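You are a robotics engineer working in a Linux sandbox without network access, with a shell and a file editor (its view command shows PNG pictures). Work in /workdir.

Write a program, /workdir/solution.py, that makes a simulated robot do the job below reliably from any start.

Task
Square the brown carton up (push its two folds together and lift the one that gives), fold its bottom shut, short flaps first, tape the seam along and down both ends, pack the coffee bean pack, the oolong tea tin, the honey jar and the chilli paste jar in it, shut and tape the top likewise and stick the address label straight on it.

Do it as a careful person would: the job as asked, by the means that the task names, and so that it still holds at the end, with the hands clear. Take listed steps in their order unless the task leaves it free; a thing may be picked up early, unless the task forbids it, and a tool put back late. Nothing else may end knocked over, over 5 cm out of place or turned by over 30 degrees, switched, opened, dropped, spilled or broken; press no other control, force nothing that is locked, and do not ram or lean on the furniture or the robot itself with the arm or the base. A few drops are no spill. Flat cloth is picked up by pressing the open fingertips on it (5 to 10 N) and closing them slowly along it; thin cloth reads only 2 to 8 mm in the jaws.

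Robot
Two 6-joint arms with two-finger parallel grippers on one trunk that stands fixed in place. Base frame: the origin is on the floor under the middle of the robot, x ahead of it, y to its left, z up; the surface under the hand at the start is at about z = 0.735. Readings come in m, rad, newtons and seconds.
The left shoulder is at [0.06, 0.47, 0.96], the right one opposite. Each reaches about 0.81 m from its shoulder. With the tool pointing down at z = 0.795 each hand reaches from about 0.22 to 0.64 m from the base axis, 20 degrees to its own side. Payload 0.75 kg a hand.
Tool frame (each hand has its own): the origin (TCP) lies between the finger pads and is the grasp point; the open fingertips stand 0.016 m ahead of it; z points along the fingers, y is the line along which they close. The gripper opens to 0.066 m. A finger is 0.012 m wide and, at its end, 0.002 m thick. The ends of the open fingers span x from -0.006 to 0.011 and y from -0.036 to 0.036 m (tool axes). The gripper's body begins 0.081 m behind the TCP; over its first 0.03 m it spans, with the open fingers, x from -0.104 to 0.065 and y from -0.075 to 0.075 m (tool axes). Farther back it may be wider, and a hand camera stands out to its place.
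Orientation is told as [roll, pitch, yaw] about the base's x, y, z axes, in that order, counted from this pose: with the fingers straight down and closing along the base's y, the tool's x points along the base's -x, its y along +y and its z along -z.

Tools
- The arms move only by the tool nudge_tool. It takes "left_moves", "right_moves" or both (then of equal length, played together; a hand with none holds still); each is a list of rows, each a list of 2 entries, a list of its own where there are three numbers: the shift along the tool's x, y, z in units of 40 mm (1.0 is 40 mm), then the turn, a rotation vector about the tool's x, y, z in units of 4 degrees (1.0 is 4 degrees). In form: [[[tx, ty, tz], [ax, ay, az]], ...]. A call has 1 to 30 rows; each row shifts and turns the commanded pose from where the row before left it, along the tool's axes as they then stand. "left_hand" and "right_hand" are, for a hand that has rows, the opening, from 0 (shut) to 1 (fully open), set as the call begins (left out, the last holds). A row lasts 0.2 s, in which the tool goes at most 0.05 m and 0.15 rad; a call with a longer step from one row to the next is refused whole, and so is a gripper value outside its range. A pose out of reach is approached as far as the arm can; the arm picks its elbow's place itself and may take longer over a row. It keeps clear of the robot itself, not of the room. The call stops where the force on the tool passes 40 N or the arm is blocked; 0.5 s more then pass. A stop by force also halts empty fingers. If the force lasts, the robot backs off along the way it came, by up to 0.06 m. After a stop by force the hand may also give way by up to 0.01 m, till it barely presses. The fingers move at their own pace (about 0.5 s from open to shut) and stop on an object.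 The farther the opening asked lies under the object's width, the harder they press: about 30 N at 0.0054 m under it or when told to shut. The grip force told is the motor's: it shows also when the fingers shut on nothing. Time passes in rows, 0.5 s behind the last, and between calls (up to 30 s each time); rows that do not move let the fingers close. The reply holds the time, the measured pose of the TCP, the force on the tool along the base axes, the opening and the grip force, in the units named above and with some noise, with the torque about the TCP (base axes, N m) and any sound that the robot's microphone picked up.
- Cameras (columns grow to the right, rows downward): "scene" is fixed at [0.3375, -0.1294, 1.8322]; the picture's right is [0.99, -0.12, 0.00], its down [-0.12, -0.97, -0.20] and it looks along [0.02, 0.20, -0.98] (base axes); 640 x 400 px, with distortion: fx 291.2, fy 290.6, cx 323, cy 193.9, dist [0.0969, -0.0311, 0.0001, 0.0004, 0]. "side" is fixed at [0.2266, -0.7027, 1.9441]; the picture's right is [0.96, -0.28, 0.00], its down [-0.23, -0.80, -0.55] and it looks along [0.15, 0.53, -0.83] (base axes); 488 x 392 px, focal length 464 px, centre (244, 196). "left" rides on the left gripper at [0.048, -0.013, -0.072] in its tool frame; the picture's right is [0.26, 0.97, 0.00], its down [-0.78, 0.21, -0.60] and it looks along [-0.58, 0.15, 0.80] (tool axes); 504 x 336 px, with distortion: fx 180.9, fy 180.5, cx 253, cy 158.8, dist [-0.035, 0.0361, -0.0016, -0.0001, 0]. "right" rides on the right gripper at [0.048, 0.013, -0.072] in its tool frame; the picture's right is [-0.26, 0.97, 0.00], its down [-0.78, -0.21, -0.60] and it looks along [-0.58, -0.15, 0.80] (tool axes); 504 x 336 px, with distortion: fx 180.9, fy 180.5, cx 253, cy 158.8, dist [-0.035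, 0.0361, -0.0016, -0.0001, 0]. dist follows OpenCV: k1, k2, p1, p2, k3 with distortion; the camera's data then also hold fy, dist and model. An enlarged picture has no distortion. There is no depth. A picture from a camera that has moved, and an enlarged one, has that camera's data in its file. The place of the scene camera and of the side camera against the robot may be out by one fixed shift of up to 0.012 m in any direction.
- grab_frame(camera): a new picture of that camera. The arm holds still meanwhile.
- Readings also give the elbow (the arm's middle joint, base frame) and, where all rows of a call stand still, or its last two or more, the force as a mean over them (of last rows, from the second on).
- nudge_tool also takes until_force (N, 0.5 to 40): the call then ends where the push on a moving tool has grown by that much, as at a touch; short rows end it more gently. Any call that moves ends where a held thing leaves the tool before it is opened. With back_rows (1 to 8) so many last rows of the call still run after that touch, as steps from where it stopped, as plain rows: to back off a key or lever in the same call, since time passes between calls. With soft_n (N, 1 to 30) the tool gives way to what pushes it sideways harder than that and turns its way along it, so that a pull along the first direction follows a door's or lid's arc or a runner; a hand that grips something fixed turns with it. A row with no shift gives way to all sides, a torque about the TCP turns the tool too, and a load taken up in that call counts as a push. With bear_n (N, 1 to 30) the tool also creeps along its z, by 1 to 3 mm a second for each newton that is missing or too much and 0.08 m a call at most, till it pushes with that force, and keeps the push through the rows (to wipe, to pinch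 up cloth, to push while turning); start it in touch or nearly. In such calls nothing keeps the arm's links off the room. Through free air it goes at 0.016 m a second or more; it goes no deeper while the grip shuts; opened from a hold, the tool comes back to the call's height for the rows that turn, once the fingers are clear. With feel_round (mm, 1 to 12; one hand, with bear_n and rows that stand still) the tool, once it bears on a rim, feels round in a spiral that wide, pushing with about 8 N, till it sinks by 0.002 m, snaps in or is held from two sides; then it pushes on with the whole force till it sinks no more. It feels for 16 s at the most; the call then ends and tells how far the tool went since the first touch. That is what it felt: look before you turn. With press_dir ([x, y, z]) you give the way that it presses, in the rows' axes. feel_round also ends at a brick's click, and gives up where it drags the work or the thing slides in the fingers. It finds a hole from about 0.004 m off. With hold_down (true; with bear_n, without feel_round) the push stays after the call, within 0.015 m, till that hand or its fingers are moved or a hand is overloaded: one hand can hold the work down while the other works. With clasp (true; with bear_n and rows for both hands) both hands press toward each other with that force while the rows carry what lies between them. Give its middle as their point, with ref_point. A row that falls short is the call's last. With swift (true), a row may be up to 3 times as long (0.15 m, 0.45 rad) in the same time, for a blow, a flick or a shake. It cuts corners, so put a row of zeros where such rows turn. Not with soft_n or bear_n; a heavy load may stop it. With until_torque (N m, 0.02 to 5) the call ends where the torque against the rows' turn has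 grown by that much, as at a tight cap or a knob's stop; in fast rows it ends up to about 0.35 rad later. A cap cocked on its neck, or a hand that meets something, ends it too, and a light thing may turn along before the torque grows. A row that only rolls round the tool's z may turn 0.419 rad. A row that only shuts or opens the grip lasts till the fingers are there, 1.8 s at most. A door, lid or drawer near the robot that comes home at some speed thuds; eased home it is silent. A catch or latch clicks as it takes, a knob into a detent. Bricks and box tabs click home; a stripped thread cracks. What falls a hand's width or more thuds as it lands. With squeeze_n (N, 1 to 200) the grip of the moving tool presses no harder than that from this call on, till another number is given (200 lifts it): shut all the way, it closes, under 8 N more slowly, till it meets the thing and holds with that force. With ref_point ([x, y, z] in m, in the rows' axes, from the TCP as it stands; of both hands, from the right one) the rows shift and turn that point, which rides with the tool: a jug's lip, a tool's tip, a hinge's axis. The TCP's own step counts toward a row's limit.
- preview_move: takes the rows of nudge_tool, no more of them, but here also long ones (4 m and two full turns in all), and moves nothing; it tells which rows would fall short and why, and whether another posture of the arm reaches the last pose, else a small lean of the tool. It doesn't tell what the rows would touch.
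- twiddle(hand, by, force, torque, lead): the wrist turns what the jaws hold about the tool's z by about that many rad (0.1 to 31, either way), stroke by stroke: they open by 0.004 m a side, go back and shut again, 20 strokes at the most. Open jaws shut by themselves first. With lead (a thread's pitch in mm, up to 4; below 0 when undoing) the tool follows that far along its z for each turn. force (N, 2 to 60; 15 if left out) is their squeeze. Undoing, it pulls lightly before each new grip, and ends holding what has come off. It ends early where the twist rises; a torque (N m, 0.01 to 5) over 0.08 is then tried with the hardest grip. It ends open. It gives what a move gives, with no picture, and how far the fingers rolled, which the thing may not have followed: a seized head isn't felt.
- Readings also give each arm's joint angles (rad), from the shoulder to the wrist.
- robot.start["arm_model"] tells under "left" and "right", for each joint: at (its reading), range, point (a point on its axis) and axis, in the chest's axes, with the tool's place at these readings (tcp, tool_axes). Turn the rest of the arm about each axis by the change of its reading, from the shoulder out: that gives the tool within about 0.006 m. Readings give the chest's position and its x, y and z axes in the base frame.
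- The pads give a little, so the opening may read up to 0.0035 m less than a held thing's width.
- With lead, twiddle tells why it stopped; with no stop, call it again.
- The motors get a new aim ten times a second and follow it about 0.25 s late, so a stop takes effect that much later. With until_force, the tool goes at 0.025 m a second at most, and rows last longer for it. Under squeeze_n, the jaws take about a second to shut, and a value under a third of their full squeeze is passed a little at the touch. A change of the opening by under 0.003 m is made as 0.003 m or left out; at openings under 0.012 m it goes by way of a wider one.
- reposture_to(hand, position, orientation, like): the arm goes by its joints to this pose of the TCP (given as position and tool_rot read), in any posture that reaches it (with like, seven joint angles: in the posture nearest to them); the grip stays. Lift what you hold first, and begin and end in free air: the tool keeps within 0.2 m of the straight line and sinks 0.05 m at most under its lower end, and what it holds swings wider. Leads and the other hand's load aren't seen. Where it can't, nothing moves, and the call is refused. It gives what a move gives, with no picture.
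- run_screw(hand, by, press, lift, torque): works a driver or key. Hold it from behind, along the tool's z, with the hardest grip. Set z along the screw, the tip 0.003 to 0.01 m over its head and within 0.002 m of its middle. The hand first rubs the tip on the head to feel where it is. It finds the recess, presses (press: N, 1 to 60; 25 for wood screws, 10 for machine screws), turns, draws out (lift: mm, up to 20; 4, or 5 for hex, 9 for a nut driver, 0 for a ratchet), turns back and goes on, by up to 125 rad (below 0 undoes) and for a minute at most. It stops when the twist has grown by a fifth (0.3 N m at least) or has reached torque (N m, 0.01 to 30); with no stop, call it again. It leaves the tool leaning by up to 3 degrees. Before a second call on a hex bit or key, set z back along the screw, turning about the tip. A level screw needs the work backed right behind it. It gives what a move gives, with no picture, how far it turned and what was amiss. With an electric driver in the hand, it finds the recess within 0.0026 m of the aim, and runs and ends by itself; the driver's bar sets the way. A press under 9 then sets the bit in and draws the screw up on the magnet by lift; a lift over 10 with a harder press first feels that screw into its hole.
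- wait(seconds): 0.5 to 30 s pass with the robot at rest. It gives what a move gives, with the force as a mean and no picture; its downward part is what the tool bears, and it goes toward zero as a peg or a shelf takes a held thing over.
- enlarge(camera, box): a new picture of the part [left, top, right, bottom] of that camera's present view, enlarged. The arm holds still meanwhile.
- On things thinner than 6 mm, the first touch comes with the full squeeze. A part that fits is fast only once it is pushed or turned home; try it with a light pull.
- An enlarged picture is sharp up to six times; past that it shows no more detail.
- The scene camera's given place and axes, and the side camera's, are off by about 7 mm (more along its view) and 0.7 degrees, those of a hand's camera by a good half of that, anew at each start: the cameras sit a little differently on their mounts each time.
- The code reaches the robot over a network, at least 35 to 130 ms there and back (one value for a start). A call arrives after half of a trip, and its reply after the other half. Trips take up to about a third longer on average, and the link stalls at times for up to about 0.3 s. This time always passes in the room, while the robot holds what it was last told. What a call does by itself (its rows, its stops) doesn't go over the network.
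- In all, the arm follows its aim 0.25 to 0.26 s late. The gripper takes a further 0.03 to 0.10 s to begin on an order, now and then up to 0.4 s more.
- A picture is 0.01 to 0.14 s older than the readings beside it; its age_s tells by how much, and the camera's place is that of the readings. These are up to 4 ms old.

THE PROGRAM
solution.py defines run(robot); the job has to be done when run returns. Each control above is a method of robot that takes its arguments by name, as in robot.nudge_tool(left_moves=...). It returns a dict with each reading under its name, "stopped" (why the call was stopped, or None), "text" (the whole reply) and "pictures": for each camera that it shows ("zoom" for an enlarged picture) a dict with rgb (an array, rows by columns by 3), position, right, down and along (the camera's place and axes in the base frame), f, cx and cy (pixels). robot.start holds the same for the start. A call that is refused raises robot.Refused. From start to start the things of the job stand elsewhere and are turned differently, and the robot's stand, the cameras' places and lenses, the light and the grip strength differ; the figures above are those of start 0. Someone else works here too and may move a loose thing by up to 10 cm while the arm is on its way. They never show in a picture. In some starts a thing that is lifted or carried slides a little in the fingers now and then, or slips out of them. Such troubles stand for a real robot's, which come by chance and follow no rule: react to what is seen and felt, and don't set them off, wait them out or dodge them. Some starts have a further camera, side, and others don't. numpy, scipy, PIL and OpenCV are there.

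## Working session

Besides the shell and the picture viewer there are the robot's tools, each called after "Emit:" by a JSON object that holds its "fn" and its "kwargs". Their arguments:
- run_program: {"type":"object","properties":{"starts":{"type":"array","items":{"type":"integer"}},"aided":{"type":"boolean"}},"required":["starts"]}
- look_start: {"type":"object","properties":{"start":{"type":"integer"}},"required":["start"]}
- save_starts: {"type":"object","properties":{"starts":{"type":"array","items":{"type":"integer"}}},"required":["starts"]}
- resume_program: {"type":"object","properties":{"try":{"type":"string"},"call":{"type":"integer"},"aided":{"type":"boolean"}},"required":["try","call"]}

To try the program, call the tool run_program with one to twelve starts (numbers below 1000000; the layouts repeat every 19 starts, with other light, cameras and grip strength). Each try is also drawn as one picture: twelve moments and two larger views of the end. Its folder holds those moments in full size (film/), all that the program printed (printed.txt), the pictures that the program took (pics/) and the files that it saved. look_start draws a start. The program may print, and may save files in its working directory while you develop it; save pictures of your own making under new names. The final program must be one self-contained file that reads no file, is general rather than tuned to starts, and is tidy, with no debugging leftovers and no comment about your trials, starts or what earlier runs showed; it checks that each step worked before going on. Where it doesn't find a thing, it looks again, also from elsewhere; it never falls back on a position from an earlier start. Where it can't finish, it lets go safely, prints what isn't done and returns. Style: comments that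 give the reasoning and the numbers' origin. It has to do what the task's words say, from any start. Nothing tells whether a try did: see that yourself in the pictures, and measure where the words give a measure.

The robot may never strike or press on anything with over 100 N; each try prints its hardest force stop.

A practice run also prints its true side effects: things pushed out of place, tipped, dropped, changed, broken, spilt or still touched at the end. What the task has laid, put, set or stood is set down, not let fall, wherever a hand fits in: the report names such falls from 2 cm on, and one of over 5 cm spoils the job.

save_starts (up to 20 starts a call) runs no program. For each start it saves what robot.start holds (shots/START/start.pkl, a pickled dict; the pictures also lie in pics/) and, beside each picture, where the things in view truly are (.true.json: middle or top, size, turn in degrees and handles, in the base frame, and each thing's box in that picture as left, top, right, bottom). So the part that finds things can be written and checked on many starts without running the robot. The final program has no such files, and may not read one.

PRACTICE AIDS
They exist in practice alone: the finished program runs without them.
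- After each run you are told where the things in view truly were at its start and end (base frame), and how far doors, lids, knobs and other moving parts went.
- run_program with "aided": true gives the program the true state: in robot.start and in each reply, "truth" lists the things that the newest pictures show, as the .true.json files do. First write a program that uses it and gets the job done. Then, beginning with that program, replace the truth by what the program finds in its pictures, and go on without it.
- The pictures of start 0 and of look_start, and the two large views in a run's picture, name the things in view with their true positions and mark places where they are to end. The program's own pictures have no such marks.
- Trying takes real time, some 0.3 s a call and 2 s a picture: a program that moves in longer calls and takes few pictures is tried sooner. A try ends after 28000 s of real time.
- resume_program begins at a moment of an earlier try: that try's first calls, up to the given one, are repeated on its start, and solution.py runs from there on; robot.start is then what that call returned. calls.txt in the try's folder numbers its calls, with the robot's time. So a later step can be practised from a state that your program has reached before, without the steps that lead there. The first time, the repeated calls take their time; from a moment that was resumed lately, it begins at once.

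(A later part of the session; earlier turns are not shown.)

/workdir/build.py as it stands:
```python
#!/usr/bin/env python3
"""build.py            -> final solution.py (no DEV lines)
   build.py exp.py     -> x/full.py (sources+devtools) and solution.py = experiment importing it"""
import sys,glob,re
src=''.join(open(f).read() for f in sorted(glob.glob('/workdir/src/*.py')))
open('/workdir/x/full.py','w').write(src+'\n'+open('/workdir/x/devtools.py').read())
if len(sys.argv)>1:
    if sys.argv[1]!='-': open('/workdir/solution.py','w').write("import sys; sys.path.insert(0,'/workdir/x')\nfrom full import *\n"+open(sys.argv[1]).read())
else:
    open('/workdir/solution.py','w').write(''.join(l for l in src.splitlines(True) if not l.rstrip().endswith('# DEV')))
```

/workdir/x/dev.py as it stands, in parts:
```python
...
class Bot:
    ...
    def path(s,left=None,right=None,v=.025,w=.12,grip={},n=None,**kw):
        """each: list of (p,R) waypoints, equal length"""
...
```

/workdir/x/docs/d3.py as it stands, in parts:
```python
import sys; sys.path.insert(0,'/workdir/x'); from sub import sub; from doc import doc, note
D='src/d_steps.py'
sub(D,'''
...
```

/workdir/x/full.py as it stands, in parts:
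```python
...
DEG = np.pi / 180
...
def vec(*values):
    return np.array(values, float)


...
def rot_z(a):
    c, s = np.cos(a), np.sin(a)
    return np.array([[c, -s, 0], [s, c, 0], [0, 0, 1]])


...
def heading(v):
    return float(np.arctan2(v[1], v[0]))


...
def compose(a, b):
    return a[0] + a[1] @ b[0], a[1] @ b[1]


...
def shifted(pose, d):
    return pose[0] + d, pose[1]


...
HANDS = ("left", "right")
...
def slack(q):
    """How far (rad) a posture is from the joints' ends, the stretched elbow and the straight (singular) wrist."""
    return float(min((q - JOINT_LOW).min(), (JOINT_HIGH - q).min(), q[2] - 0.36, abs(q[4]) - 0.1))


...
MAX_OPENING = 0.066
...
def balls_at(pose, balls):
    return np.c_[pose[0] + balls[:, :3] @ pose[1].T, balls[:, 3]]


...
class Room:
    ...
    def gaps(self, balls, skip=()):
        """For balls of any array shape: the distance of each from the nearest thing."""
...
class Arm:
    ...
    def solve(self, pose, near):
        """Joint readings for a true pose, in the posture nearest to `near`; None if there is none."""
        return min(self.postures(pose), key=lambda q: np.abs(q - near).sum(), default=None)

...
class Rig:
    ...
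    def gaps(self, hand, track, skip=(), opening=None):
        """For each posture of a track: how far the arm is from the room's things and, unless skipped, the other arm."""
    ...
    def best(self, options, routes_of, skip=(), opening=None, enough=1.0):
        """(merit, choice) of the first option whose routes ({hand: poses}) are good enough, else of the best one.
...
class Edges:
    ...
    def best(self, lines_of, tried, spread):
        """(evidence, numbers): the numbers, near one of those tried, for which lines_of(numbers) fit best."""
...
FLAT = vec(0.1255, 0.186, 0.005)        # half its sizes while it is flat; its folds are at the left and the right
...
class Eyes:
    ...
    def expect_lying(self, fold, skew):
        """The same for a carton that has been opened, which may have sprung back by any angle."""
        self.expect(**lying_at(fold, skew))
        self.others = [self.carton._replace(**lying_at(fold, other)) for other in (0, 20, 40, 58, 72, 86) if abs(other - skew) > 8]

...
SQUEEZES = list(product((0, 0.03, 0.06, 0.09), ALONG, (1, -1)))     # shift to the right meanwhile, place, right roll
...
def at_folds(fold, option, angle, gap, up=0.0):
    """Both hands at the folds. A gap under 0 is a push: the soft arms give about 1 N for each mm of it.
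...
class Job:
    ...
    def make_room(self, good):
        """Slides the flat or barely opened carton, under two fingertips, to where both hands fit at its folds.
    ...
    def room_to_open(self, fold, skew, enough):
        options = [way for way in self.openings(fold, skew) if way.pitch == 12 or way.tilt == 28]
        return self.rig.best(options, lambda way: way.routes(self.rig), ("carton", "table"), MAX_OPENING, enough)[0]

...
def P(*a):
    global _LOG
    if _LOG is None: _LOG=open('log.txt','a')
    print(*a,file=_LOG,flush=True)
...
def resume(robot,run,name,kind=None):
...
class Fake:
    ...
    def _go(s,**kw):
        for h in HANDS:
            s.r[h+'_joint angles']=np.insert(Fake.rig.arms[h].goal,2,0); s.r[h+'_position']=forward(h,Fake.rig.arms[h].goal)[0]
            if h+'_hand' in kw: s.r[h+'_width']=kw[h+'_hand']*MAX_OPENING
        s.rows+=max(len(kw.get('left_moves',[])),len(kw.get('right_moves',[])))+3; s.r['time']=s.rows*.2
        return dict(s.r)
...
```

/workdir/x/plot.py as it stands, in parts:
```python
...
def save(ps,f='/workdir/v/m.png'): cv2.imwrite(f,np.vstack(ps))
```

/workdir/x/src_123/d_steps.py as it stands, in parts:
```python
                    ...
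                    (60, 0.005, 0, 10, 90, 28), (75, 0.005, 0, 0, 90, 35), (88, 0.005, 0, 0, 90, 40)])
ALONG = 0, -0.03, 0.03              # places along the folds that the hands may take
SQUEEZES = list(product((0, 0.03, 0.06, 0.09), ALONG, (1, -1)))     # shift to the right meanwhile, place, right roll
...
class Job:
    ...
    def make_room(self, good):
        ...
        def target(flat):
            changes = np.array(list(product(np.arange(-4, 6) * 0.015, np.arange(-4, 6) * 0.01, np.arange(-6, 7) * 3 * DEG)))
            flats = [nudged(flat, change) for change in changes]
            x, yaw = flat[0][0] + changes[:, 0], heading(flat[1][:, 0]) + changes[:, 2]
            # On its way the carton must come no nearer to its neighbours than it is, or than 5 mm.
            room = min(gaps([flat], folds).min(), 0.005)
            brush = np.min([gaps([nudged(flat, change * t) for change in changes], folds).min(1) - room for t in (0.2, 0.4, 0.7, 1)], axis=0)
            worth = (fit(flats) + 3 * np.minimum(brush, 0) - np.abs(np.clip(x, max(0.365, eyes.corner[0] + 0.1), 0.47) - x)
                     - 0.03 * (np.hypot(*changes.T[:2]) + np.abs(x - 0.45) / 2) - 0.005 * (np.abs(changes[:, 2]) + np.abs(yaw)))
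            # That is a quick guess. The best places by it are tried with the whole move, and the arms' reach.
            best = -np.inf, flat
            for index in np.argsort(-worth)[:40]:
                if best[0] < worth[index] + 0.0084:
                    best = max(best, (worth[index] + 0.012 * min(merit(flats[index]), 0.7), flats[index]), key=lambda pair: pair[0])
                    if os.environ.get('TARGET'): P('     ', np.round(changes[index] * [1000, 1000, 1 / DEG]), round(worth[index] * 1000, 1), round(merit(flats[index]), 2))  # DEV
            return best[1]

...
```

```bash
cd /workdir && sed -n 120,260p x/devtools.py | cut -c1-230; cat x/q127.py | head -30
```

```text
        pickle.dump((job,rb.n,list(FRAME)),open(f'ck_{name}.pkl','wb')); s.rig.robot=rb; s.edges=ed; P('CK',name,rb.n,'t',s.rig.reading['time'],'MB',resource.getrusage(0).ru_maxrss//1024,'cpu',round(time.process_time()))
def cerr(c,r):
    true=r['true']
    if not true: return 'no truth'
    mid=lambda c:place(c.top,-Z*HALF_HIGH)
    e=np.r_[(mid(c)-mid(true))[:2]*1000,wrap(heading(c.top[1][:,1])-heading(true.top[1][:,1]))/DEG,c.skew-true.skew,np.where(r['known'][0],np.subtract(c.upper,true.upper),0)]
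    return ('!! ' if (np.abs(e[:6])>[4,4,2,5,10,10]).any() else '')+'err '+str(np.round(e).astype(int))+(' low '+str(np.round(true.lower).astype(int)) if max(np.abs(np.subtract(true.lower,c.lower)))>8 else '')+(' TILT' if true.top
class DevEyes(Recording,Eyes):
    "the real eyes, with the truth beside them in the log"
    def told(s,name,view,score,pose,wide,more=''):
        r=s.record('look',name,view,found=pose,others=list(s.others),score=score,wide=wide)
        if name=='carton': P(f'   CARTON #{r["n"]}','WIDE'*wide,more,show(pose),cerr(pose,r)); return
        t=true_pose(r['T'],name); err=t and np.round(np.r_[(pose[0]-t[0])[:2]*1000,wrap(heading(pose[1][:,0])-heading(t[1][:,0]),np.pi)/DEG*(name in('gun','label','coffee bean pack'))],1)
        P('   SEEN','WIDE'*wide,name,round(score,2),np.round(pose[0],3),round(heading(pose[1][:,0])/DEG),'moved',np.round((pose[0]-s.at[name][0])*1000),'err',err,'!!'*bool(t and norm(err[:2])>4))
    def told_moved(s,name,view,out,*more):
        s.record('moved' if name=='carton' else 'hand',name,view,more=more); P('   !! MOVED' if out else '   LOOK still',name,*more)
    def told_gun(s,view,evidence,numbers,grasp):
        r=s.record('gun','gun',view,found=grasp); t=r['T'].get('red tape gun'); G=compose(s.rig.pose('right'),invert(grasp))
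        P('   GUN %.2f phi %.0f'%(evidence,numbers[0]/DEG),np.round(numbers[1:3]*1000),np.round(numbers[3:]/DEG),t and np.round(np.r_[G[1].T@(place(G,vec(-.036,-.0095,0))-t['centre']),G[1].T@(place(G,vec(-.128,-.026,0))-t['handles
class DryEyes(Recording,Eyes):
    def view_of(s,*a): pass
    def expect(s,**c):
        Eyes.expect(s,**c); k=float(os.environ.get('NOISE',0)); who=sys._getframe(1).f_code.co_name
        if k and who not in('hold','fold_long','strip','expect_lying') or k and c.get('upper')==(48,48,60,60) or k and who=='expect_lying' and c['skew']==3:
            k*=.3 if who=='push' else 2 if s.carton.lies() else 1
            s.enter_carton(s.carton.changed(np.r_[np.random.uniform(-1,1,3)*[10,10,6]*k,np.zeros(5)]))
    def find(s,name,*a): return name!='label' or 'label' in s.room.things
    def moved(s,*a): return False
    def taped_to(s): return np.ones(6,bool)
    def label_turn(s,e): return 0.
    def in_place(s,*a): return True
    def gun_in_hand(s): return GUN_GRASP[0],rot_y(-float(os.environ.get('PHI',27))*DEG)@GUN_GRASP[1]
def fit_frame(eyes):
    eyes.rig.robot.grab_frame(camera='scene'); T=eyes.rig.robot.truth
    pairs=[(true_pose(T,n)[0][:2],p[0][:2]) for n,p in [*eyes.at.items(),('carton',eyes.carton.flat())] if true_pose(T,n)]; a,b=map(np.array,zip(*pairs))
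    f=least_squares(lambda x:(a@rot_z(x[0]*DEG)[:2,:2].T+x[1:]-b).ravel()*1000,np.zeros(3),loss='soft_l1'); FRAME[:]=f.x; P('FRAME',f.x,'res',np.round(f.fun))
def mixed(number,rig,eyes):
    "dry layouts >= 19: arrangement number%19 on the stand of layout number//19-1"
    if number<19: return
    d=(pickle.load(open(f'/workdir/x/lay/{(number//19-1)%19}.pkl','rb'))[1]['label'][0]-eyes.at['label'][0])*(X+Y)
    for n in eyes.at: eyes.at[n]=shifted(eyes.at[n],d)
    eyes.corner=eyes.corner+d
    for n,bs in rig.room.things.items():
        if n not in('table','platform','mast'): rig.room.things[n]=[(shifted(p,d),h,r) for p,h,r in bs]
def new_job(robot,kind=DevEyes,cache=True):
    if DRY:
        rig=Rig(Counted(robot)); eyes=DryEyes(rig); job=eyes.job=Job(rig,eyes); rig.check_hold=lambda:None
        rig.room.things,eyes.at,eyes.corner,eyes.carton=pickle.load(open(f'/workdir/x/lay/{robot.number%19}.pkl','rb')); mixed(robot.number,rig,eyes); eyes.enter('carton',eyes.at.pop('carton')); job.gun_home=eyes.at['gun']; job.pa
    rig=Rig(Counted(robot)); eyes=kind(rig); job=eyes.job=Job(rig,eyes); c=eyes.cameras
    f='/workdir/x/cache/%s.pkl'%'_'.join('%.4f'%v for v in c.given.pose[0])
    if cache and os.path.exists(f):
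        c.scene_error,c.mount_error,arms=pickle.load(open(f,'rb'))
        for h in HANDS: rig.arms[h].offset,rig.arms[h].base=arms[h]
        rig.room.put("all", BASE, (vec(0.6, 0, 0.78), vec(0.6, 1, 0.05)), (vec(0.8, 0, 0.87), vec(0.17, 0.8, 0.17)),(vec(0.8, 0.8, 1), vec(0.31, 0.29, 1)))
        job.park(*HANDS); rig.room.remove('all'); eyes.take_stock(); job.gun_home=eyes.at['gun']
    else:
        job.get_ready()
        out=(c.scene_error,c.mount_error,{h:(rig.arms[h].offset,rig.arms[h].base) for h in HANDS})
        try: pickle.dump(out,open(f,'wb'))
        except OSError: pickle.dump(out,open('cache_'+os.path.basename(f),'wb'))
    if robot.start.get('truth'): fit_frame(eyes)
    eyes.stage('ready'); return job
def resume(robot,run,name,kind=None):
    job,n,FRAME[:]=pickle.load(open(f'/workdir/runs/{run}/ck_{name}.pkl','rb'))
    job.rig.robot=Counted(robot,n); Fake.rig=job.rig; job.looked=None
    if kind: job.eyes.__class__=kind
    job.again=False
    c=job.eyes.cameras; g=c.given
    if not hasattr(c,'first'): c.first=dict(rgb=g.rgb,f=g.focal[0],fy=g.focal[1],cx=g.centre[0],cy=g.centre[1],dist=g.dist)
    for a in job.rig.arms.values(): a.way_in=[a.goal]
    return job
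def go(job,first=None,last=None):
    names='ready square up1 carry1 short1 long1 tape1a turn1 tape1b gun1 lay up2 carry2 splay coffee oolong honey chilli unsplay short2 long2 tape2a turn2 tape2b gun2 back label smooth'.split()
    steps=[(n,*s[1:]) for n,s in zip(names,job.steps(),strict=True)]
    for name,*step in steps[names.index(first) if first else 1:names.index(last)+1 if last else None]:
        job.eyes.step=name; P('STEP',name)
        try: job.attempt(name,*step)
        except Exception as e:
            if not isinstance(e,Trouble): P(traceback.format_exc()); DRY and traceback.print_exc()
            P('TROUBLE',name,e); job.eyes.note('trouble')
            if DRY: print('TROUBLE',name,e)
            return False
        job.eyes.stage(name)
    job.park(*HANDS); job.eyes.note('end'); P('DONE'); return True
class Fake:
    "kinematic stand-in for dry runs of experiments"
    Refused=type('Refused',(Exception,),{})
    def __init__(s,start):
        s.number=start; s.start=pickle.load(open(f'/workdir/shots/{start%19}/start.pkl','rb')); s.start.pop('truth',0)
        s.r=dict(s.start); s.r['text']=''; s.r['stopped']=None; s.rows=0
    def _go(s,**kw):
        for h in HANDS:
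            s.r[h+'_joint angles']=np.insert(Fake.rig.arms[h].goal,2,0); s.r[h+'_position']=forward(h,Fake.rig.arms[h].goal)[0]
            if h+'_hand' in kw: s.r[h+'_width']=kw[h+'_hand']*MAX_OPENING
        s.rows+=max(len(kw.get('left_moves',[])),len(kw.get('right_moves',[])))+3; s.r['time']=s.rows*.2
        return dict(s.r)
    nudge_tool=reposture_to=wait=_go
_init=Rig.__init__
def _init2(s,*a): _init(s,*a); Fake.rig=s
Rig.__init__=_init2
_track=Arm.track
def _track2(s,poses,start):
    out=_track(s,poses,start)
    if out is None and sys._getframe(1).f_code.co_name=='move':
        for i,p in enumerate(poses):
            q=s.solve(p,start)
            if q is None or slack(q)<.04 or np.abs(q-start).max()>.7: P('TRACK FAIL',s.hand,i,len(poses),p[0],'z',p[1][:,2],'q',q,'from',start); break
            start=q
    return out
Arm.track=_track2
_choose=Rig.choose
def explain(s,options,routes_of,what,skip,opening):
    best=None; reach={}
    for o in options:
        routes=routes_of(o); sk=tuple(skip)+tuple(routes); ms={h:s.merit(h,r,sk,opening) for h,r in routes.items()}; m=min(v[0] for v in ms.values())
        m-=.01*sum(not postures(h,p) for h,r in routes.items() for p in r)
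        if best is None or m>best[0]: best=m,o,routes,ms,sk
    m,o,routes,ms,sk=best; out=f'WHY {what} {m:.2f} {o[1:] if isinstance(o,Opening) else o}'.replace('np.float64','')
    for hand,(mm,tr) in ms.items():
        if tr is None: out+=f' | {hand} no track '+str([round(max(map(slack,postures(hand,p)),default=-9),2) for p in routes[hand]])
        elif mm<1:
            B=np.array([s.arms[hand].balls(q,s.width(hand) if opening is None else opening) for q in tr]); g={n:s.room.gaps(B,[k for k in s.room.things if k!=n]) for n in s.room.things if n not in sk}
            k=int(np.argmin([slack(q) for q in tr]))
            out+=f' | {hand} slack {slack(tr[k]):.2f} @{k}/{len(tr)} '+(str(np.round(tr[k],1)) if slack(tr[k])<.2 else '')+' '.join(f'{n[:6]} {v.min()*1000:.0f}@{v.min(1).argmin()} b{v.min(0).argmin()}' for n,v in g.items() if v.m
    P(out)
    if DRY: print(out)
def _choose2(s,options,routes_of,what,skip=(),opening=None):
    try: out=_choose(s,options,routes_of,what,skip,opening)
    except Trouble:
        explain(s,options,routes_of,what,skip,opening)
        raise
    if os.environ.get('WHY') and os.environ['WHY'] in what and _M[0]<.6: explain(s,[out[0]],routes_of,what,skip,opening)
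    return out
Rig.choose=_choose2
import sys,json,glob
sys.path.insert(0,'/workdir/x')
from full import *
from PIL import Image
def load(f):
    p=json.load(open(f.replace('.png','.json'))); p['rgb']=np.array(Image.open(f).convert('RGB'))
    p={k:(np.array(v) if isinstance(v,list) else v) for k,v in p.items()}
    return View(p,camera_pose(p))
def dark(view):
    m=(blur(np.float32(view.rgb.max(-1)),2)<110)&(np.ptp(view.rgb,axis=-1)<30)
    return grown(m,5)>0
if __name__=='__main__':
  run=sys.argv[1]; x,y=map(float,sys.argv[2:4])
  for n in sys.argv[4:]:
    v=load(f'runs/{run}/pics/{n}_zoom.png'); wood=wood_tints(Plan([v],vec(0.48,0.1,TABLE),(0.17,0.5)))
    for hid in (0,1):
        if hid: v.hidden=dark(v)
        t=Tracker(v,wood); g=Carton((vec(x,y,0.838),np.eye(3)),0,(90,)*4,(90,)*4,True)
        q,c=t.fit(g,36,12); q2,c2=t.fit(g,132,45)
        pixels, ways, weights = (part[:, :32] for part in t.model(c))
        ev=(t.read(t.fine,pixels,ways)*weights).reshape(12,4,8).sum(-1); w=(weights*t.read(t.open[None],pixels,0)).reshape(12,4,8).sum(-1)
        print(n,hid,round(q,3),np.round(c.top[0],3),round(q2,3),np.round(c2.top[0],3),' '.join(f'{i}{j}:{ev[i,j]/w[i,j]:.2f}/{w[i,j]:.0f}' for i in range(12) for j in range(4) if w[i,j]>15))
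```

```bash
cd /workdir && python3 build.py - >/dev/null; mkdir -p /tmp/e && cd /tmp/e && rm -f * && cat > /tmp/e/t.py <<'E'
import sys,os; os.environ['DRY']='1'; sys.path.insert(0,'/workdir/x')
import full; from full import *
def mk(run,start):
    f=Fake(start); job=resume(f,run,'ready',DryEyes); job.rig.check_hold=lambda:None
    f._go(); job.rig.reading=dict(f.r); return job
if __name__=='__main__':
  import __main__
  job=mk('124_start141',141); e=job.eyes; rig=job.rig
  print({n:np.round(p[0],3) for n,p in e.at.items()}, np.round(e.carton.flat()[0],3), heading(e.carton.flat()[1][:,0])/DEG,e.corner)
  fold = Y * FLAT[1] - Z * FLAT[2], np.eye(3)
  z=e.carton.flat()[0][2]
  for x,y,yaw in [(.409,.096,-11.6),(.42,.09,0),(.44,.09,0),(.46,.09,4),(.46,.09,8),(.47,.1,8),(.48,.1,8)]:
    flat=vec(x,y,z),rot_z(yaw*DEG); at=compose(flat,fold)
    m,ch=rig.best(SQUEEZES,partial(squeezing,at),("carton","table"),MAX_OPENING,1)
    out=[x,y,yaw,round(m,2),ch and ch[0],round(job.room_to_open(shifted(at,X*.008),73,.7),2)]
    if ch:
      for h in HANDS:
        tr=ch[2][h]; k=int(np.argmin([slack(q) for q in tr])); out+=[h,round(slack(tr[k]),2),k,len(tr),np.round(tr[k],2)]
      q=ch[2]['right'][2]
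      out+=[[round(slack(rig.arms['right'].solve(at_folds(at,ch[0],20,-p)['right'],q)),2) for p in (.012,.025,.042)]]
    print(*out)
E
python3 t.py 2>&1 | tail -12
```

```text
0.409 0.096 -11.6 -0.29 (0.03, 0, 1) 0.45 left 0.47 14 25 [ 0.33  0.75  1.54  0.36  1.27 -1.62] right 0.51 3 18 [0.87 0.71 1.52 0.24 0.67 0.97] [0.56, 0.52, 0.46]
0.42 0.09 0 -0.4 None -0.4
0.44 0.09 0 -0.4 None -0.4
0.46 0.09 4 -0.4 None 0.39
Traceback (most recent call last):
  File "/tmp/e/t.py", line 20, in <module>
    out+=[[round(slack(rig.arms['right'].solve(at_folds(at,ch[0],20,-p)['right'],q)),2) for p in (.012,.025,.042)]]
                 ~~~~~^^^^^^^^^^^^^^^^^^^^^^^^^^^^^^^^^^^^^^^^^^^^^^^^^^^^^^^^^^^^^^
  File "/workdir/x/full.py", line 213, in slack
    return float(min((q - JOINT_LOW).min(), (JOINT_HIGH - q).min(), q[2] - 0.36, abs(q[4]) - 0.1))
                      ~~^~~~~~~~~~~
TypeError: unsupported operand type(s) for -: 'NoneType' and 'float'
```

```bash
cd /tmp/e && sed -i 's/round(slack(rig.arms\[.right.\].solve(at_folds(at,ch\[0\],20,-p)\[.right.\],q)),2)/(lambda s:None if s is None else round(slack(s),2))(rig.arms["right"].solve(at_folds(at,ch[0],20,-p)["right"],q))/' t.py && python3 t.py 2>&1 | tail -12
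```

```text
{'gun': array([ 0.446, -0.158,  0.764]), 'label': array([ 0.394, -0.31 ,  0.81 ]), 'coffee bean pack': array([0.434, 0.429, 0.74 ]), 'oolong tea tin': array([0.379, 0.357, 0.74 ]), 'honey jar': array([0.364, 0.483, 0.74 ]), 'chilli paste jar': array([0.308, 0.412, 0.74 ])} [0.372 0.097 0.74 ] -3.0307408149173463 [0.224 0.69  0.735]
0.409 0.096 -11.6 -0.29 (0.03, 0, 1) 0.45 left 0.47 14 25 [ 0.33  0.75  1.54  0.36  1.27 -1.62] right 0.51 3 18 [0.87 0.71 1.52 0.24 0.67 0.97] [0.56, 0.52, 0.46]
0.42 0.09 0 -0.4 None -0.4
0.44 0.09 0 -0.4 None -0.4
0.46 0.09 4 -0.4 None 0.39
0.46 0.09 8 -0.33 (0.06, 0.03, 1) 0.45 left 0.49 14 25 [ 0.33  0.73  1.57  0.49  1.15 -1.38] right 0.12 3 17 [0.66 1.1  0.75 0.29 1.16 0.48] [0.14, 0.08, None]
0.47 0.1 8 -0.4 None 0.68
0.48 0.1 8 -0.4 None 0.44
```

```bash
cd /tmp/e && cat > t2.py <<'E'
from t import *
import matplotlib; matplotlib.use('Agg')
E
python3 -c "import matplotlib" 2>&1 | tail -1; cat > t2.py <<'E'
from t import *
job=mk('124_start141',141); e=job.eyes; rig=job.rig
for n,bs in rig.room.things.items():
    if n not in ('table','platform','mast'):
        for (c,R),h,r in bs: print(n,np.round(c,3),round(heading(R[:,0])/DEG),np.round(h,3),r)
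fold = Y * FLAT[1] - Z * FLAT[2], np.eye(3); z=e.carton.flat()[0][2]
print(FLAT,JOINT_LOW,JOINT_HIGH)
for yaw in (-12,-6,0,6,12,18):
  print('yaw',yaw)
  for y in (.11,.10,.09,.08,.07,.06):
    row=[]
    for x in np.arange(.345,.47,.015):
      at=compose((vec(x,y,z),rot_z(yaw*DEG)),fold)
      m,ch=rig.best(SQUEEZES,partial(squeezing,at),("carton","table"),MAX_OPENING,.7); row.append('%5.2f'%m if ch else '  .  ')
    print(' ',y,*row)
E
time python3 t2.py
```

```text
ModuleNotFoundError: No module named 'matplotlib'
wall [0.704 0.94  1.235] 0 [0.2   0.255 1.   ] 0
carton [0.368 0.022 0.745] -3 [0.002 0.111 0.051] 0
carton [0.376 0.172 0.737] -120 [0.002 0.111 0.051] 0
carton [0.378 0.207 0.743] 87 [0.002 0.076 0.046] 0
carton [ 0.366 -0.013  0.739] -93 [0.002 0.076 0.046] 0
carton [0.279 0.027 0.745] -3 [0.002 0.109 0.038] 0
carton [0.287 0.177 0.737] -120 [0.002 0.109 0.038] 0
carton [0.294 0.212 0.743] 87 [0.002 0.074 0.038] 0
carton [ 0.282 -0.008  0.739] -93 [0.002 0.074 0.038] 0
carton [0.457 0.018 0.745] -3 [0.002 0.109 0.038] 0
carton [0.465 0.167 0.737] -120 [0.002 0.109 0.038] 0
carton [0.462 0.203 0.743] 87 [0.002 0.074 0.038] 0
carton [ 0.45  -0.017  0.739] -93 [0.002 0.074 0.038] 0
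gun [ 0.446 -0.158  0.764] 1 [0.054 0.054 0.029] 0.054
gun [ 0.322 -0.186  0.764] 1 [0.065 0.01  0.02 ] 0
gun [ 0.532 -0.202  0.764] 1 [0.033 0.028 0.029] 0.02
gun [ 0.396 -0.164  0.738] 1 [0.022 0.027 0.003] 0
label [ 0.42  -0.31   0.772] 0 [0.059 0.06  0.038] 0
label [ 0.394 -0.31   0.81 ] 0 [0.057 0.038 0.   ] 0
coffee bean pack [0.434 0.429 0.779] -129 [0.026 0.018 0.039] 0.0
oolong tea tin [0.379 0.357 0.776] 0 [0.025 0.025 0.036] 0.025
honey jar [0.364 0.483 0.771] 0 [0.024 0.024 0.031] 0.024
chilli paste jar [0.308 0.412 0.765] 0 [0.026 0.026 0.025] 0.026
tray [0.373 0.42  0.742] 54 [0.093 0.093 0.007] 0.015
leaflet [0.765 0.153 0.86 ] -12 [0.02 0.22 0.15] 0
[0.1255 0.186  0.005 ] [-3.054 -1.815  0.035 -3.054 -1.832 -3.054] [3.054 1.221 3.106 3.054 2.199 3.054]
yaw -12
  0.11   .     .     .    0.34  0.05  0.30  0.33  0.28  0.55
  0.1   .     .     .    0.49 -0.40  0.44 -0.17  0.40  0.09
  0.09   .     .   -0.25  0.34 -0.34  0.47 -0.37  0.56 -0.38
  0.08   .     .    0.07  0.12 -0.12  0.19 -0.24  0.31   .  
  0.07 -0.12 -0.05  0.54 -0.05  0.26  0.02  0.04  0.07   .  
  0.06  0.40  0.29  0.04  0.19  0.35 -0.14  0.48 -0.10   .  
yaw -6
  0.11   .     .     .     .     .     .     .     .     .  
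  0.1   .     .     .     .     .     .     .     .     .  
  0.09   .     .     .     .     .     .     .     .     .  
  0.08   .     .     .     .     .     .     .     .     .  
  0.07 -0.05 -0.20 -0.20 -0.36 -0.34   .     .     .     .  
  0.06 -0.04  0.14  0.13  0.20  0.14 -0.20   .     .     .  
yaw 0
  0.11   .     .     .     .     .     .     .     .     .  
  0.1   .     .     .     .     .     .     .     .     .  
  0.09   .     .     .     .     .     .     .     .     .  
  0.08   .     .     .     .     .     .     .     .     .  
  0.07 -0.40   .     .     .     .     .     .     .     .  
  0.06  0.09   .     .     .     .     .     .     .     .  
yaw 6
  0.11 -0.29   .     .     .     .     .     .     .     .  
  0.1  0.17   .     .     .     .     .     .     .    0.21
  0.09  0.72 -0.23   .     .     .     .     .     .    0.39
  0.08  0.80  0.13   .     .     .     .     .     .    0.14
  0.07  0.59  0.50   .     .     .     .     .     .   -0.03
  0.06 -0.03 -0.04 -0.05   .     .     .     .     .   -0.14
yaw 12
  0.11   .    0.49   .     .     .     .     .     .     .  
  0.1 -0.34  0.41   .     .     .     .     .     .     .  
  0.09   .    0.09   .     .     .     .     .     .     .  
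  0.08   .   -0.13   .     .     .     .   -0.38   .   -0.37
  0.07   .   -0.25   .     .     .     .     .    0.09  0.33
  0.06   .   -0.25   .     .     .     .     .    0.39  0.37
yaw 18
  0.11   .     .     .     .     .     .     .     .     .  
  0.1   .     .     .     .     .     .     .     .     .  
  0.09   .     .     .     .     .     .     .     .     .  
  0.08   .     .     .     .     .     .     .     .     .  
  0.07   .     .     .     .     .     .     .     .     .  
  0.06   .     .     .     .     .     .     .    0.31  0.19
real	1m34.320s
user	1m32.389s
sys	0m0.071s
```

```bash
cd /workdir && python3 - <<'E'
from PIL import Image
import glob
fs=sorted(glob.glob('runs/123_start141/pics/*_zoom.png'))
print([f.split('/')[-1][:3] for f in fs])
sel=[f for f in fs if f.split('/')[-1][:3] in ('138','156','186','204','230','255')]
ims=[Image.open(f).convert('RGB').resize((520,520)) for f in sel]
m=Image.new('RGB',(1560,1040))
for i,im in enumerate(ims): m.paste(im,(i%3*520,i//3*520))
m.save('v/m.png')
E
```

```text
['004', '005', '006', '007', '008', '009', '010', '011', '012', '013', '122', '124', '125', '126', '127', '128', '129', '130', '131', '132', '133', '138', '146', '156', '186', '190', '200', '204', '210', '215', '223', '230', '248', '255', '264', '268', '274', '278', '285', '289', '308', '315', '324', '327', '335', '342', '372', '377', '389', '394', '406']
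```

View /workdir/v/m.png

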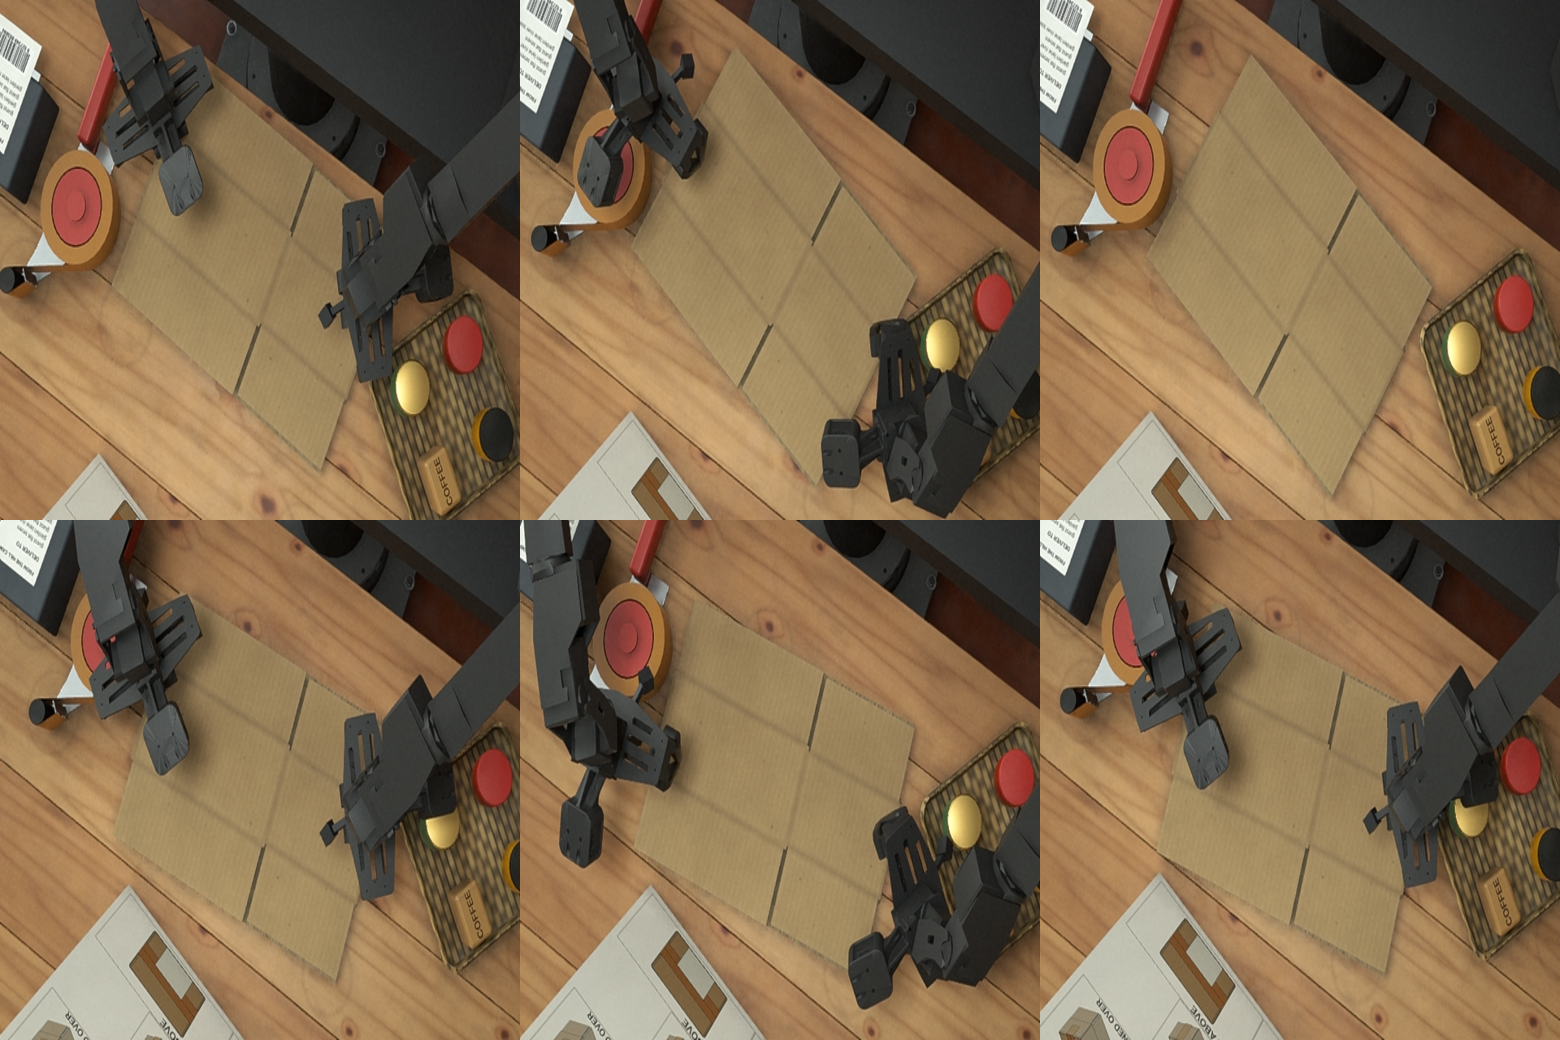

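```bash
cd /workdir && grep -n "class Trouble" -A12 src/a_math.py && python3 - <<'E'
import sys; sys.path.insert(0,'/workdir/x'); from sub import sub
sub('src/d_steps.py','ALONG = 0, -0.03, 0.03              # places','ALONG = 0, -0.015, 0.015, -0.03, 0.03       # places')
E
python3 build.py - >/dev/null; cd /tmp/e; cat > t2.py <<'E'
from t import *
import time
job=mk('124_start141',141); e=job.eyes; rig=job.rig
fold = Y * FLAT[1] - Z * FLAT[2], np.eye(3); z=e.carton.flat()[0][2]
for yaw in map(float,sys.argv[1:]):
  print('yaw',yaw); t=time.time()
  for y in (.105,.085,.065):
    row=[]
    for x in np.arange(.345,.47,.02):
      at=compose((vec(x,y,z),rot_z(yaw*DEG)),fold)
      m,ch=rig.best(SQUEEZES,partial(squeezing,at),("carton","table"),MAX_OPENING,.7)
      row.append(('%5.2f'%m if ch else '  .  ')+('/%5.2f'%job.room_to_open(shifted(at,X*.008),73,.7) if m>0 else '      '))
    print(' ',y,*row)
  print(round(time.time()-t))
E
(OMP_NUM_THREADS=1 timeout 200 python3 t2.py -24 -18 > a.txt & OMP_NUM_THREADS=1 timeout 200 python3 t2.py -12 6 > b.txt; wait); cat a.txt b.txt
```

```text
34:class Trouble(Exception):
35-    """A step cannot go on; the text says why."""
36-
37-
38-class Stop(Trouble):
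39-    """The robot has stopped a move."""
40-
41-
42-class Slip(Trouble):
43-    """A thing has left the fingers."""
44-
45-
46-def vec(*values):
yaw -24.0
  0.105  1.00/ 0.71  1.00/ 1.00  0.74/ 1.00  0.84/ 1.00  1.00/ 0.72  0.98/ 0.83  0.90/-0.40
  0.085  0.74/ 1.00  1.00/ 1.00  1.00/ 1.00  1.00/ 1.00  1.00/ 0.87  0.88/ 0.72  0.79/-0.40
  0.065  1.00/ 1.00  1.00/ 1.00  1.00/ 1.00  1.00/ 1.00  1.00/ 0.98  0.75/ 0.70  0.96/-0.40
8
yaw -18.0
  0.105   .          0.52/ 1.00  0.81/ 1.00  1.00/ 1.00  0.71/ 0.89  1.00/ 0.82  1.00/ 1.00
  0.085 -0.11        1.00/ 1.00  1.00/ 0.88  1.00/ 1.00  1.00/ 1.00  1.00/ 0.79  1.00/ 1.00
  0.065  0.51/ 1.00  0.83/ 1.00  0.74/ 1.00  1.00/ 1.00  1.00/ 1.00  0.98/ 0.93  0.66/ 0.65
10
yaw -12.0
  0.105   .           .          0.10/ 0.87  0.39/ 1.00  0.71/ 0.81  0.52/ 0.90  0.36/ 0.54
  0.085   .           .          0.47/ 0.57  0.26/ 0.47 -0.02        0.27/ 0.84   .        
  0.065  0.15/ 0.52  0.28/ 0.92  0.43/ 1.00  0.50/ 1.00  0.64/ 0.69  0.38/ 0.33   .        
31
yaw 6.0
  0.105 -0.08         .           .           .           .           .          0.18/ 0.91
  0.085  0.76/ 0.08 -0.39         .           .           .           .          0.26/ 1.00
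  0.065  0.34/ 0.27  0.24/ 0.06   .           .           .           .         -0.08      
21
```

```bash
cd /tmp/e; cat > t3.py <<'E'
from t import *
import time
job=mk('124_start141',141); e=job.eyes; rig=job.rig
fold = Y * FLAT[1] - Z * FLAT[2], np.eye(3); z=e.carton.flat()[0][2]
folds = np.array([[x, y, 0, 0] for x in np.linspace(-FLAT[0], FLAT[0], 26) for y in (-FLAT[1], FLAT[1])])
for yaw in (-30,-24,-18,-12,-6,0,6,12):
  print('yaw',yaw)
  for y in (.125,.105,.085,.065):
    print(' ',y,*['%4d'%(1000*rig.room.gaps(balls_at((vec(x,y,z),rot_z(yaw*DEG)),folds),("carton","table")).min()) for x in np.arange(.345,.49,.02)])
t=time.time(); os.environ['TARGET']='1'
job.make_room(.55); print(time.time()-t)
E
rm -f log.txt; OMP_NUM_THREADS=1 python3 t3.py; cat log.txt | cut -c1-120 | head -60
```

```text
yaw -30
  0.125  -27  -14   -4   -4   -4   -4   10    6
  0.105  -27  -14   -4   -4   -4   -4   -2    2
  0.085  -27  -14   -4   -4   -4   -4   -4   -4
  0.065  -27  -14   -4   -4   -4   -4   -4   -4
yaw -24
  0.125  -23   -4   -4   -4   -4   -4   -4    9
  0.105  -23   -3   -4   -4   -4   -4    5   16
  0.085  -23   -4   -4   -4   -4   -4   -4   -2
  0.065  -23   -4   -4   -4   -4   -4   -4   -4
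yaw -18
  0.125   -9   -4   -4   -4   -4   -4   -4   -4
  0.105   -9   -2   -4   -4   -4   -4   -4    5
  0.085   -9   -4   -4   -4   -4   -4   -3    3
  0.065   -9   -4   -4   -4   -4   -4   -4   -4
yaw -12
  0.125   -4   -4   -4   -4   -4   -4   -4   -4
  0.105    3    1    2   -2   -4   -4   -4   -4
  0.085   -4   -4   -4   -4   -4   -2    1    5
  0.065   -4   -4   -4   -4   -4   -4   -4   -4
yaw -6
  0.125   -4   -4   -4   -4   -4   -4   -4   -4
  0.105    8    6    4    2    0   -1   -3   -4
  0.085   -4   -4   -4   -2    0    1    3    5
  0.065   -4   -4   -4   -4   -4   -4   -4   -4
yaw 0
  0.125   -4   -4   -4   -4   -4   -4   -4   -4
  0.105    5    5    5    5    5    5    5    5
  0.085    3    3    3    3    3    3    3    3
  0.065   -4   -4   -4   -4   -4   -4   -4   -4
yaw 6
  0.125   -4   -4   -4   -4   -4   -4   -4   -4
  0.105    0    1    3    5    7    9   12   14
  0.085   12   10    8    5    3    1    0   -2
  0.065   -4   -4   -4   -4   -4   -4   -4   -4
yaw 12
  0.125   -4   -4   -4   -4   -4   -4   -3   -5
  0.105   -4   -4    0    4    8   12   11    3
  0.085    5   14   10    6    2   -1   -4   -4
  0.065    0   -4   -4   -4   -4   -4   -4   -4
11.343489646911621
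   FIT [-0.0076] -0.4
      [-15. -20.  12.] -0.9 0.11
      [45.  0. -9.] -4.7 0.31
      [-15. -10.  12.] -7.7 -0.1
   SLIDE [-15. -20.   0.] 12 [0.011]
   CHOICE slide the flat carton 1.0 (82, (-1, -1))
   FIT [0.011] 0.11
      [0. 0. 0.] 0.9 0.11
```

```bash
cd /workdir && python3 - <<'E'
import sys; sys.path.insert(0,'/workdir/x'); from sub import sub
sub('src/d_steps.py','''            # On its way the carton must come no nearer to its neighbours than it is, or than 5 mm.
            room = min(gaps([flat], folds).min(), 0.005)''','''            # On its way the carton may graze its neighbours, but is not to push them.
            room = min(gaps([flat], folds).min(), float(os.environ.get('ROOM',0)))''')
E
python3 build.py - >/dev/null; cd /tmp/e; cat > t4.py <<'E'
from t import *
import time
os.makedirs(sys.argv[1],exist_ok=True); os.chdir(sys.argv[1]); open('log.txt','w').close()
for st in [None,(.42,.096,-11.6),(.46,.09,6),(.37,.077,9)]:
  job=mk('124_start141',141); e=job.eyes; rig=job.rig
  fold = Y * FLAT[1] - Z * FLAT[2], np.eye(3); z=e.carton.flat()[0][2]
  if st: e.expect_lying(compose((vec(*st[:2],z),rot_z(st[2]*DEG)),fold),e.carton.skew)
  t=time.time(); P('FROM',st)
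  job.make_room(.55); f=e.carton.flat(); P('  END',np.round(f[0],3),round(heading(f[1][:,0])/DEG),round(time.time()-t))
E
(ROOM=0 OMP_NUM_THREADS=1 python3 t4.py a & ROOM=-0.002 OMP_NUM_THREADS=1 python3 t4.py b; wait); grep -v CHOICE a/log.txt; grep -v CHOICE b/log.txt
```

```text
WHY slide the flat carton -1.17 (82, (-1, -1)) | right slack 0.35 @7/10 gun -14@6 b8
WHY slide the flat carton -1.17 (82, (-1, -1)) | right slack 0.35 @7/10 gun -14@6 b8
FROM None
   FIT [-0.0076] -0.4
   SLIDE [45.  0.  0.] -12 [0.012]
   FIT [0.012] 1.0
  END [0.417 0.097 0.74 ] -15 4
FROM (0.42, 0.096, -11.6)
   FIT [0.0046] 0.39
   SLIDE [0. 0. 0.] -3 [0.012]
   FIT [0.012] 1.0
  END [0.42  0.096 0.74 ] -15 4
FROM (0.46, 0.09, 6)
   FIT [0.0006] 0.05
   SLIDE [15.  0.  0.] 0 [0.012]
   FIT [0.012] 0.41
  END [0.475 0.09  0.74 ] 6 10
FROM (0.37, 0.077, 9)
   FIT [-0.0007] -0.06
   SLIDE [ 60. -20.   0.] 18 [0.012]
WHY slide the flat carton -1.17 (82, (-1, -1)) | right slack 0.35 @7/10 gun -14@6 b8
FROM None
   FIT [-0.0076] -0.4
   SLIDE [45.  0.  0.] -12 [0.012]
   FIT [0.012] 1.0
  END [0.417 0.097 0.74 ] -15 3
FROM (0.42, 0.096, -11.6)
   FIT [0.0046] 0.39
   SLIDE [0. 0. 0.] -3 [0.012]
   FIT [0.012] 1.0
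  END [0.42  0.096 0.74 ] -15 3
FROM (0.46, 0.09, 6)
   FIT [0.0006] 0.05
   SLIDE [15.  0.  0.] 0 [0.012]
   FIT [0.012] 0.41
  END [0.475 0.09  0.74 ] 6 10
FROM (0.37, 0.077, 9)
   FIT [-0.0007] -0.06
   SLIDE [ 60. -20.   0.] 18 [0.012]
WHY slide the flat carton -1.17 (82, (-1, -1)) | right slack 0.35 @7/10 gun -14@6 b8Traceback (most recent call last):
  File "/tmp/e/t4.py", line 9, in <module>
    job.make_room(.55); f=e.carton.flat(); P('  END',np.round(f[0],3),round(heading(f[1][:,0])/DEG),round(time.time()-t))
    ~~~~~~~~~~~~~^^^^^
  File "/workdir/x/full.py", line 2004, in make_room
    _, _, routes = self.begin("carton", list(product((82, 72), ROLLS)), routes_of, "slide the flat carton", 0, ("table",))
                   ~~~~~~~~~~^^^^^^^^^^^^^^^^^^^^^^^^^^^^^^^^^^^^^^^^^^^^^^^^^^^^^^^^^^^^^^^^^^^^^^^^^^^^^^^^^^^^^^^^^^^^^
  File "/workdir/x/full.py", line 1882, in begin
    option, routes = self.rig.enter(options() if callable(options) else options, partial(routes_of, pose), what, (name, *skip), opening)
                     ~~~~~~~~~~~~~~^^^^^^^^^^^^^^^^^^^^^^^^^^^^^^^^^^^^^^^^^^^^^^^^^^^^^^^^^^^^^^^^^^^^^^^^^^^^^^^^^^^^^^^^^^^^^^^^^^^^^
  File "/workdir/x/full.py", line 716, in enter
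    option, routes, tracks = self.choose(options, routes_of, what, skip, opening)
                             ~~~~~~~~~~~^^^^^^^^^^^^^^^^^^^^^^^^^^^^^^^^^^^^^^^^^
  File "/workdir/x/full.py", line 3160, in _choose2
    try: out=_choose(s,options,routes_of,what,skip,opening)
             ~~~~~~~^^^^^^^^^^^^^^^^^^^^^^^^^^^^^^^^^^^^^^^
  File "/workdir/x/full.py", line 663, in choose
    raise Trouble(f"there is no room or reach to {what}")
full.Trouble: there is no room or reach to slide the flat carton
Traceback (most recent call last):
  File "/tmp/e/t4.py", line 9, in <module>
    job.make_room(.55); f=e.carton.flat(); P('  END',np.round(f[0],3),round(heading(f[1][:,0])/DEG),round(time.time()-t))
    ~~~~~~~~~~~~~^^^^^
  File "/workdir/x/full.py", line 2004, in make_room
    _, _, routes = self.begin("carton", list(product((82, 72), ROLLS)), routes_of, "slide the flat carton", 0, ("table",))
                   ~~~~~~~~~~^^^^^^^^^^^^^^^^^^^^^^^^^^^^^^^^^^^^^^^^^^^^^^^^^^^^^^^^^^^^^^^^^^^^^^^^^^^^^^^^^^^^^^^^^^^^^
  File "/workdir/x/full.py", line 1882, in begin
    option, routes = self.rig.enter(options() if callable(options) else options, partial(routes_of, pose), what, (name, *skip), opening)
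                     ~~~~~~~~~~~~~~^^^^^^^^^^^^^^^^^^^^^^^^^^^^^^^^^^^^^^^^^^^^^^^^^^^^^^^^^^^^^^^^^^^^^^^^^^^^^^^^^^^^^^^^^^^^^^^^^^^^^
  File "/workdir/x/full.py", line 716, in enter
    option, routes, tracks = self.choose(options, routes_of, what, skip, opening)
                             ~~~~~~~~~~~^^^^^^^^^^^^^^^^^^^^^^^^^^^^^^^^^^^^^^^^^
  File "/workdir/x/full.py", line 3160, in _choose2
    try: out=_choose(s,options,routes_of,what,skip,opening)
             ~~~~~~~^^^^^^^^^^^^^^^^^^^^^^^^^^^^^^^^^^^^^^^
  File "/workdir/x/full.py", line 663, in choose
    raise Trouble(f"there is no room or reach to {what}")
full.Trouble: there is no room or reach to slide the flat carton
```

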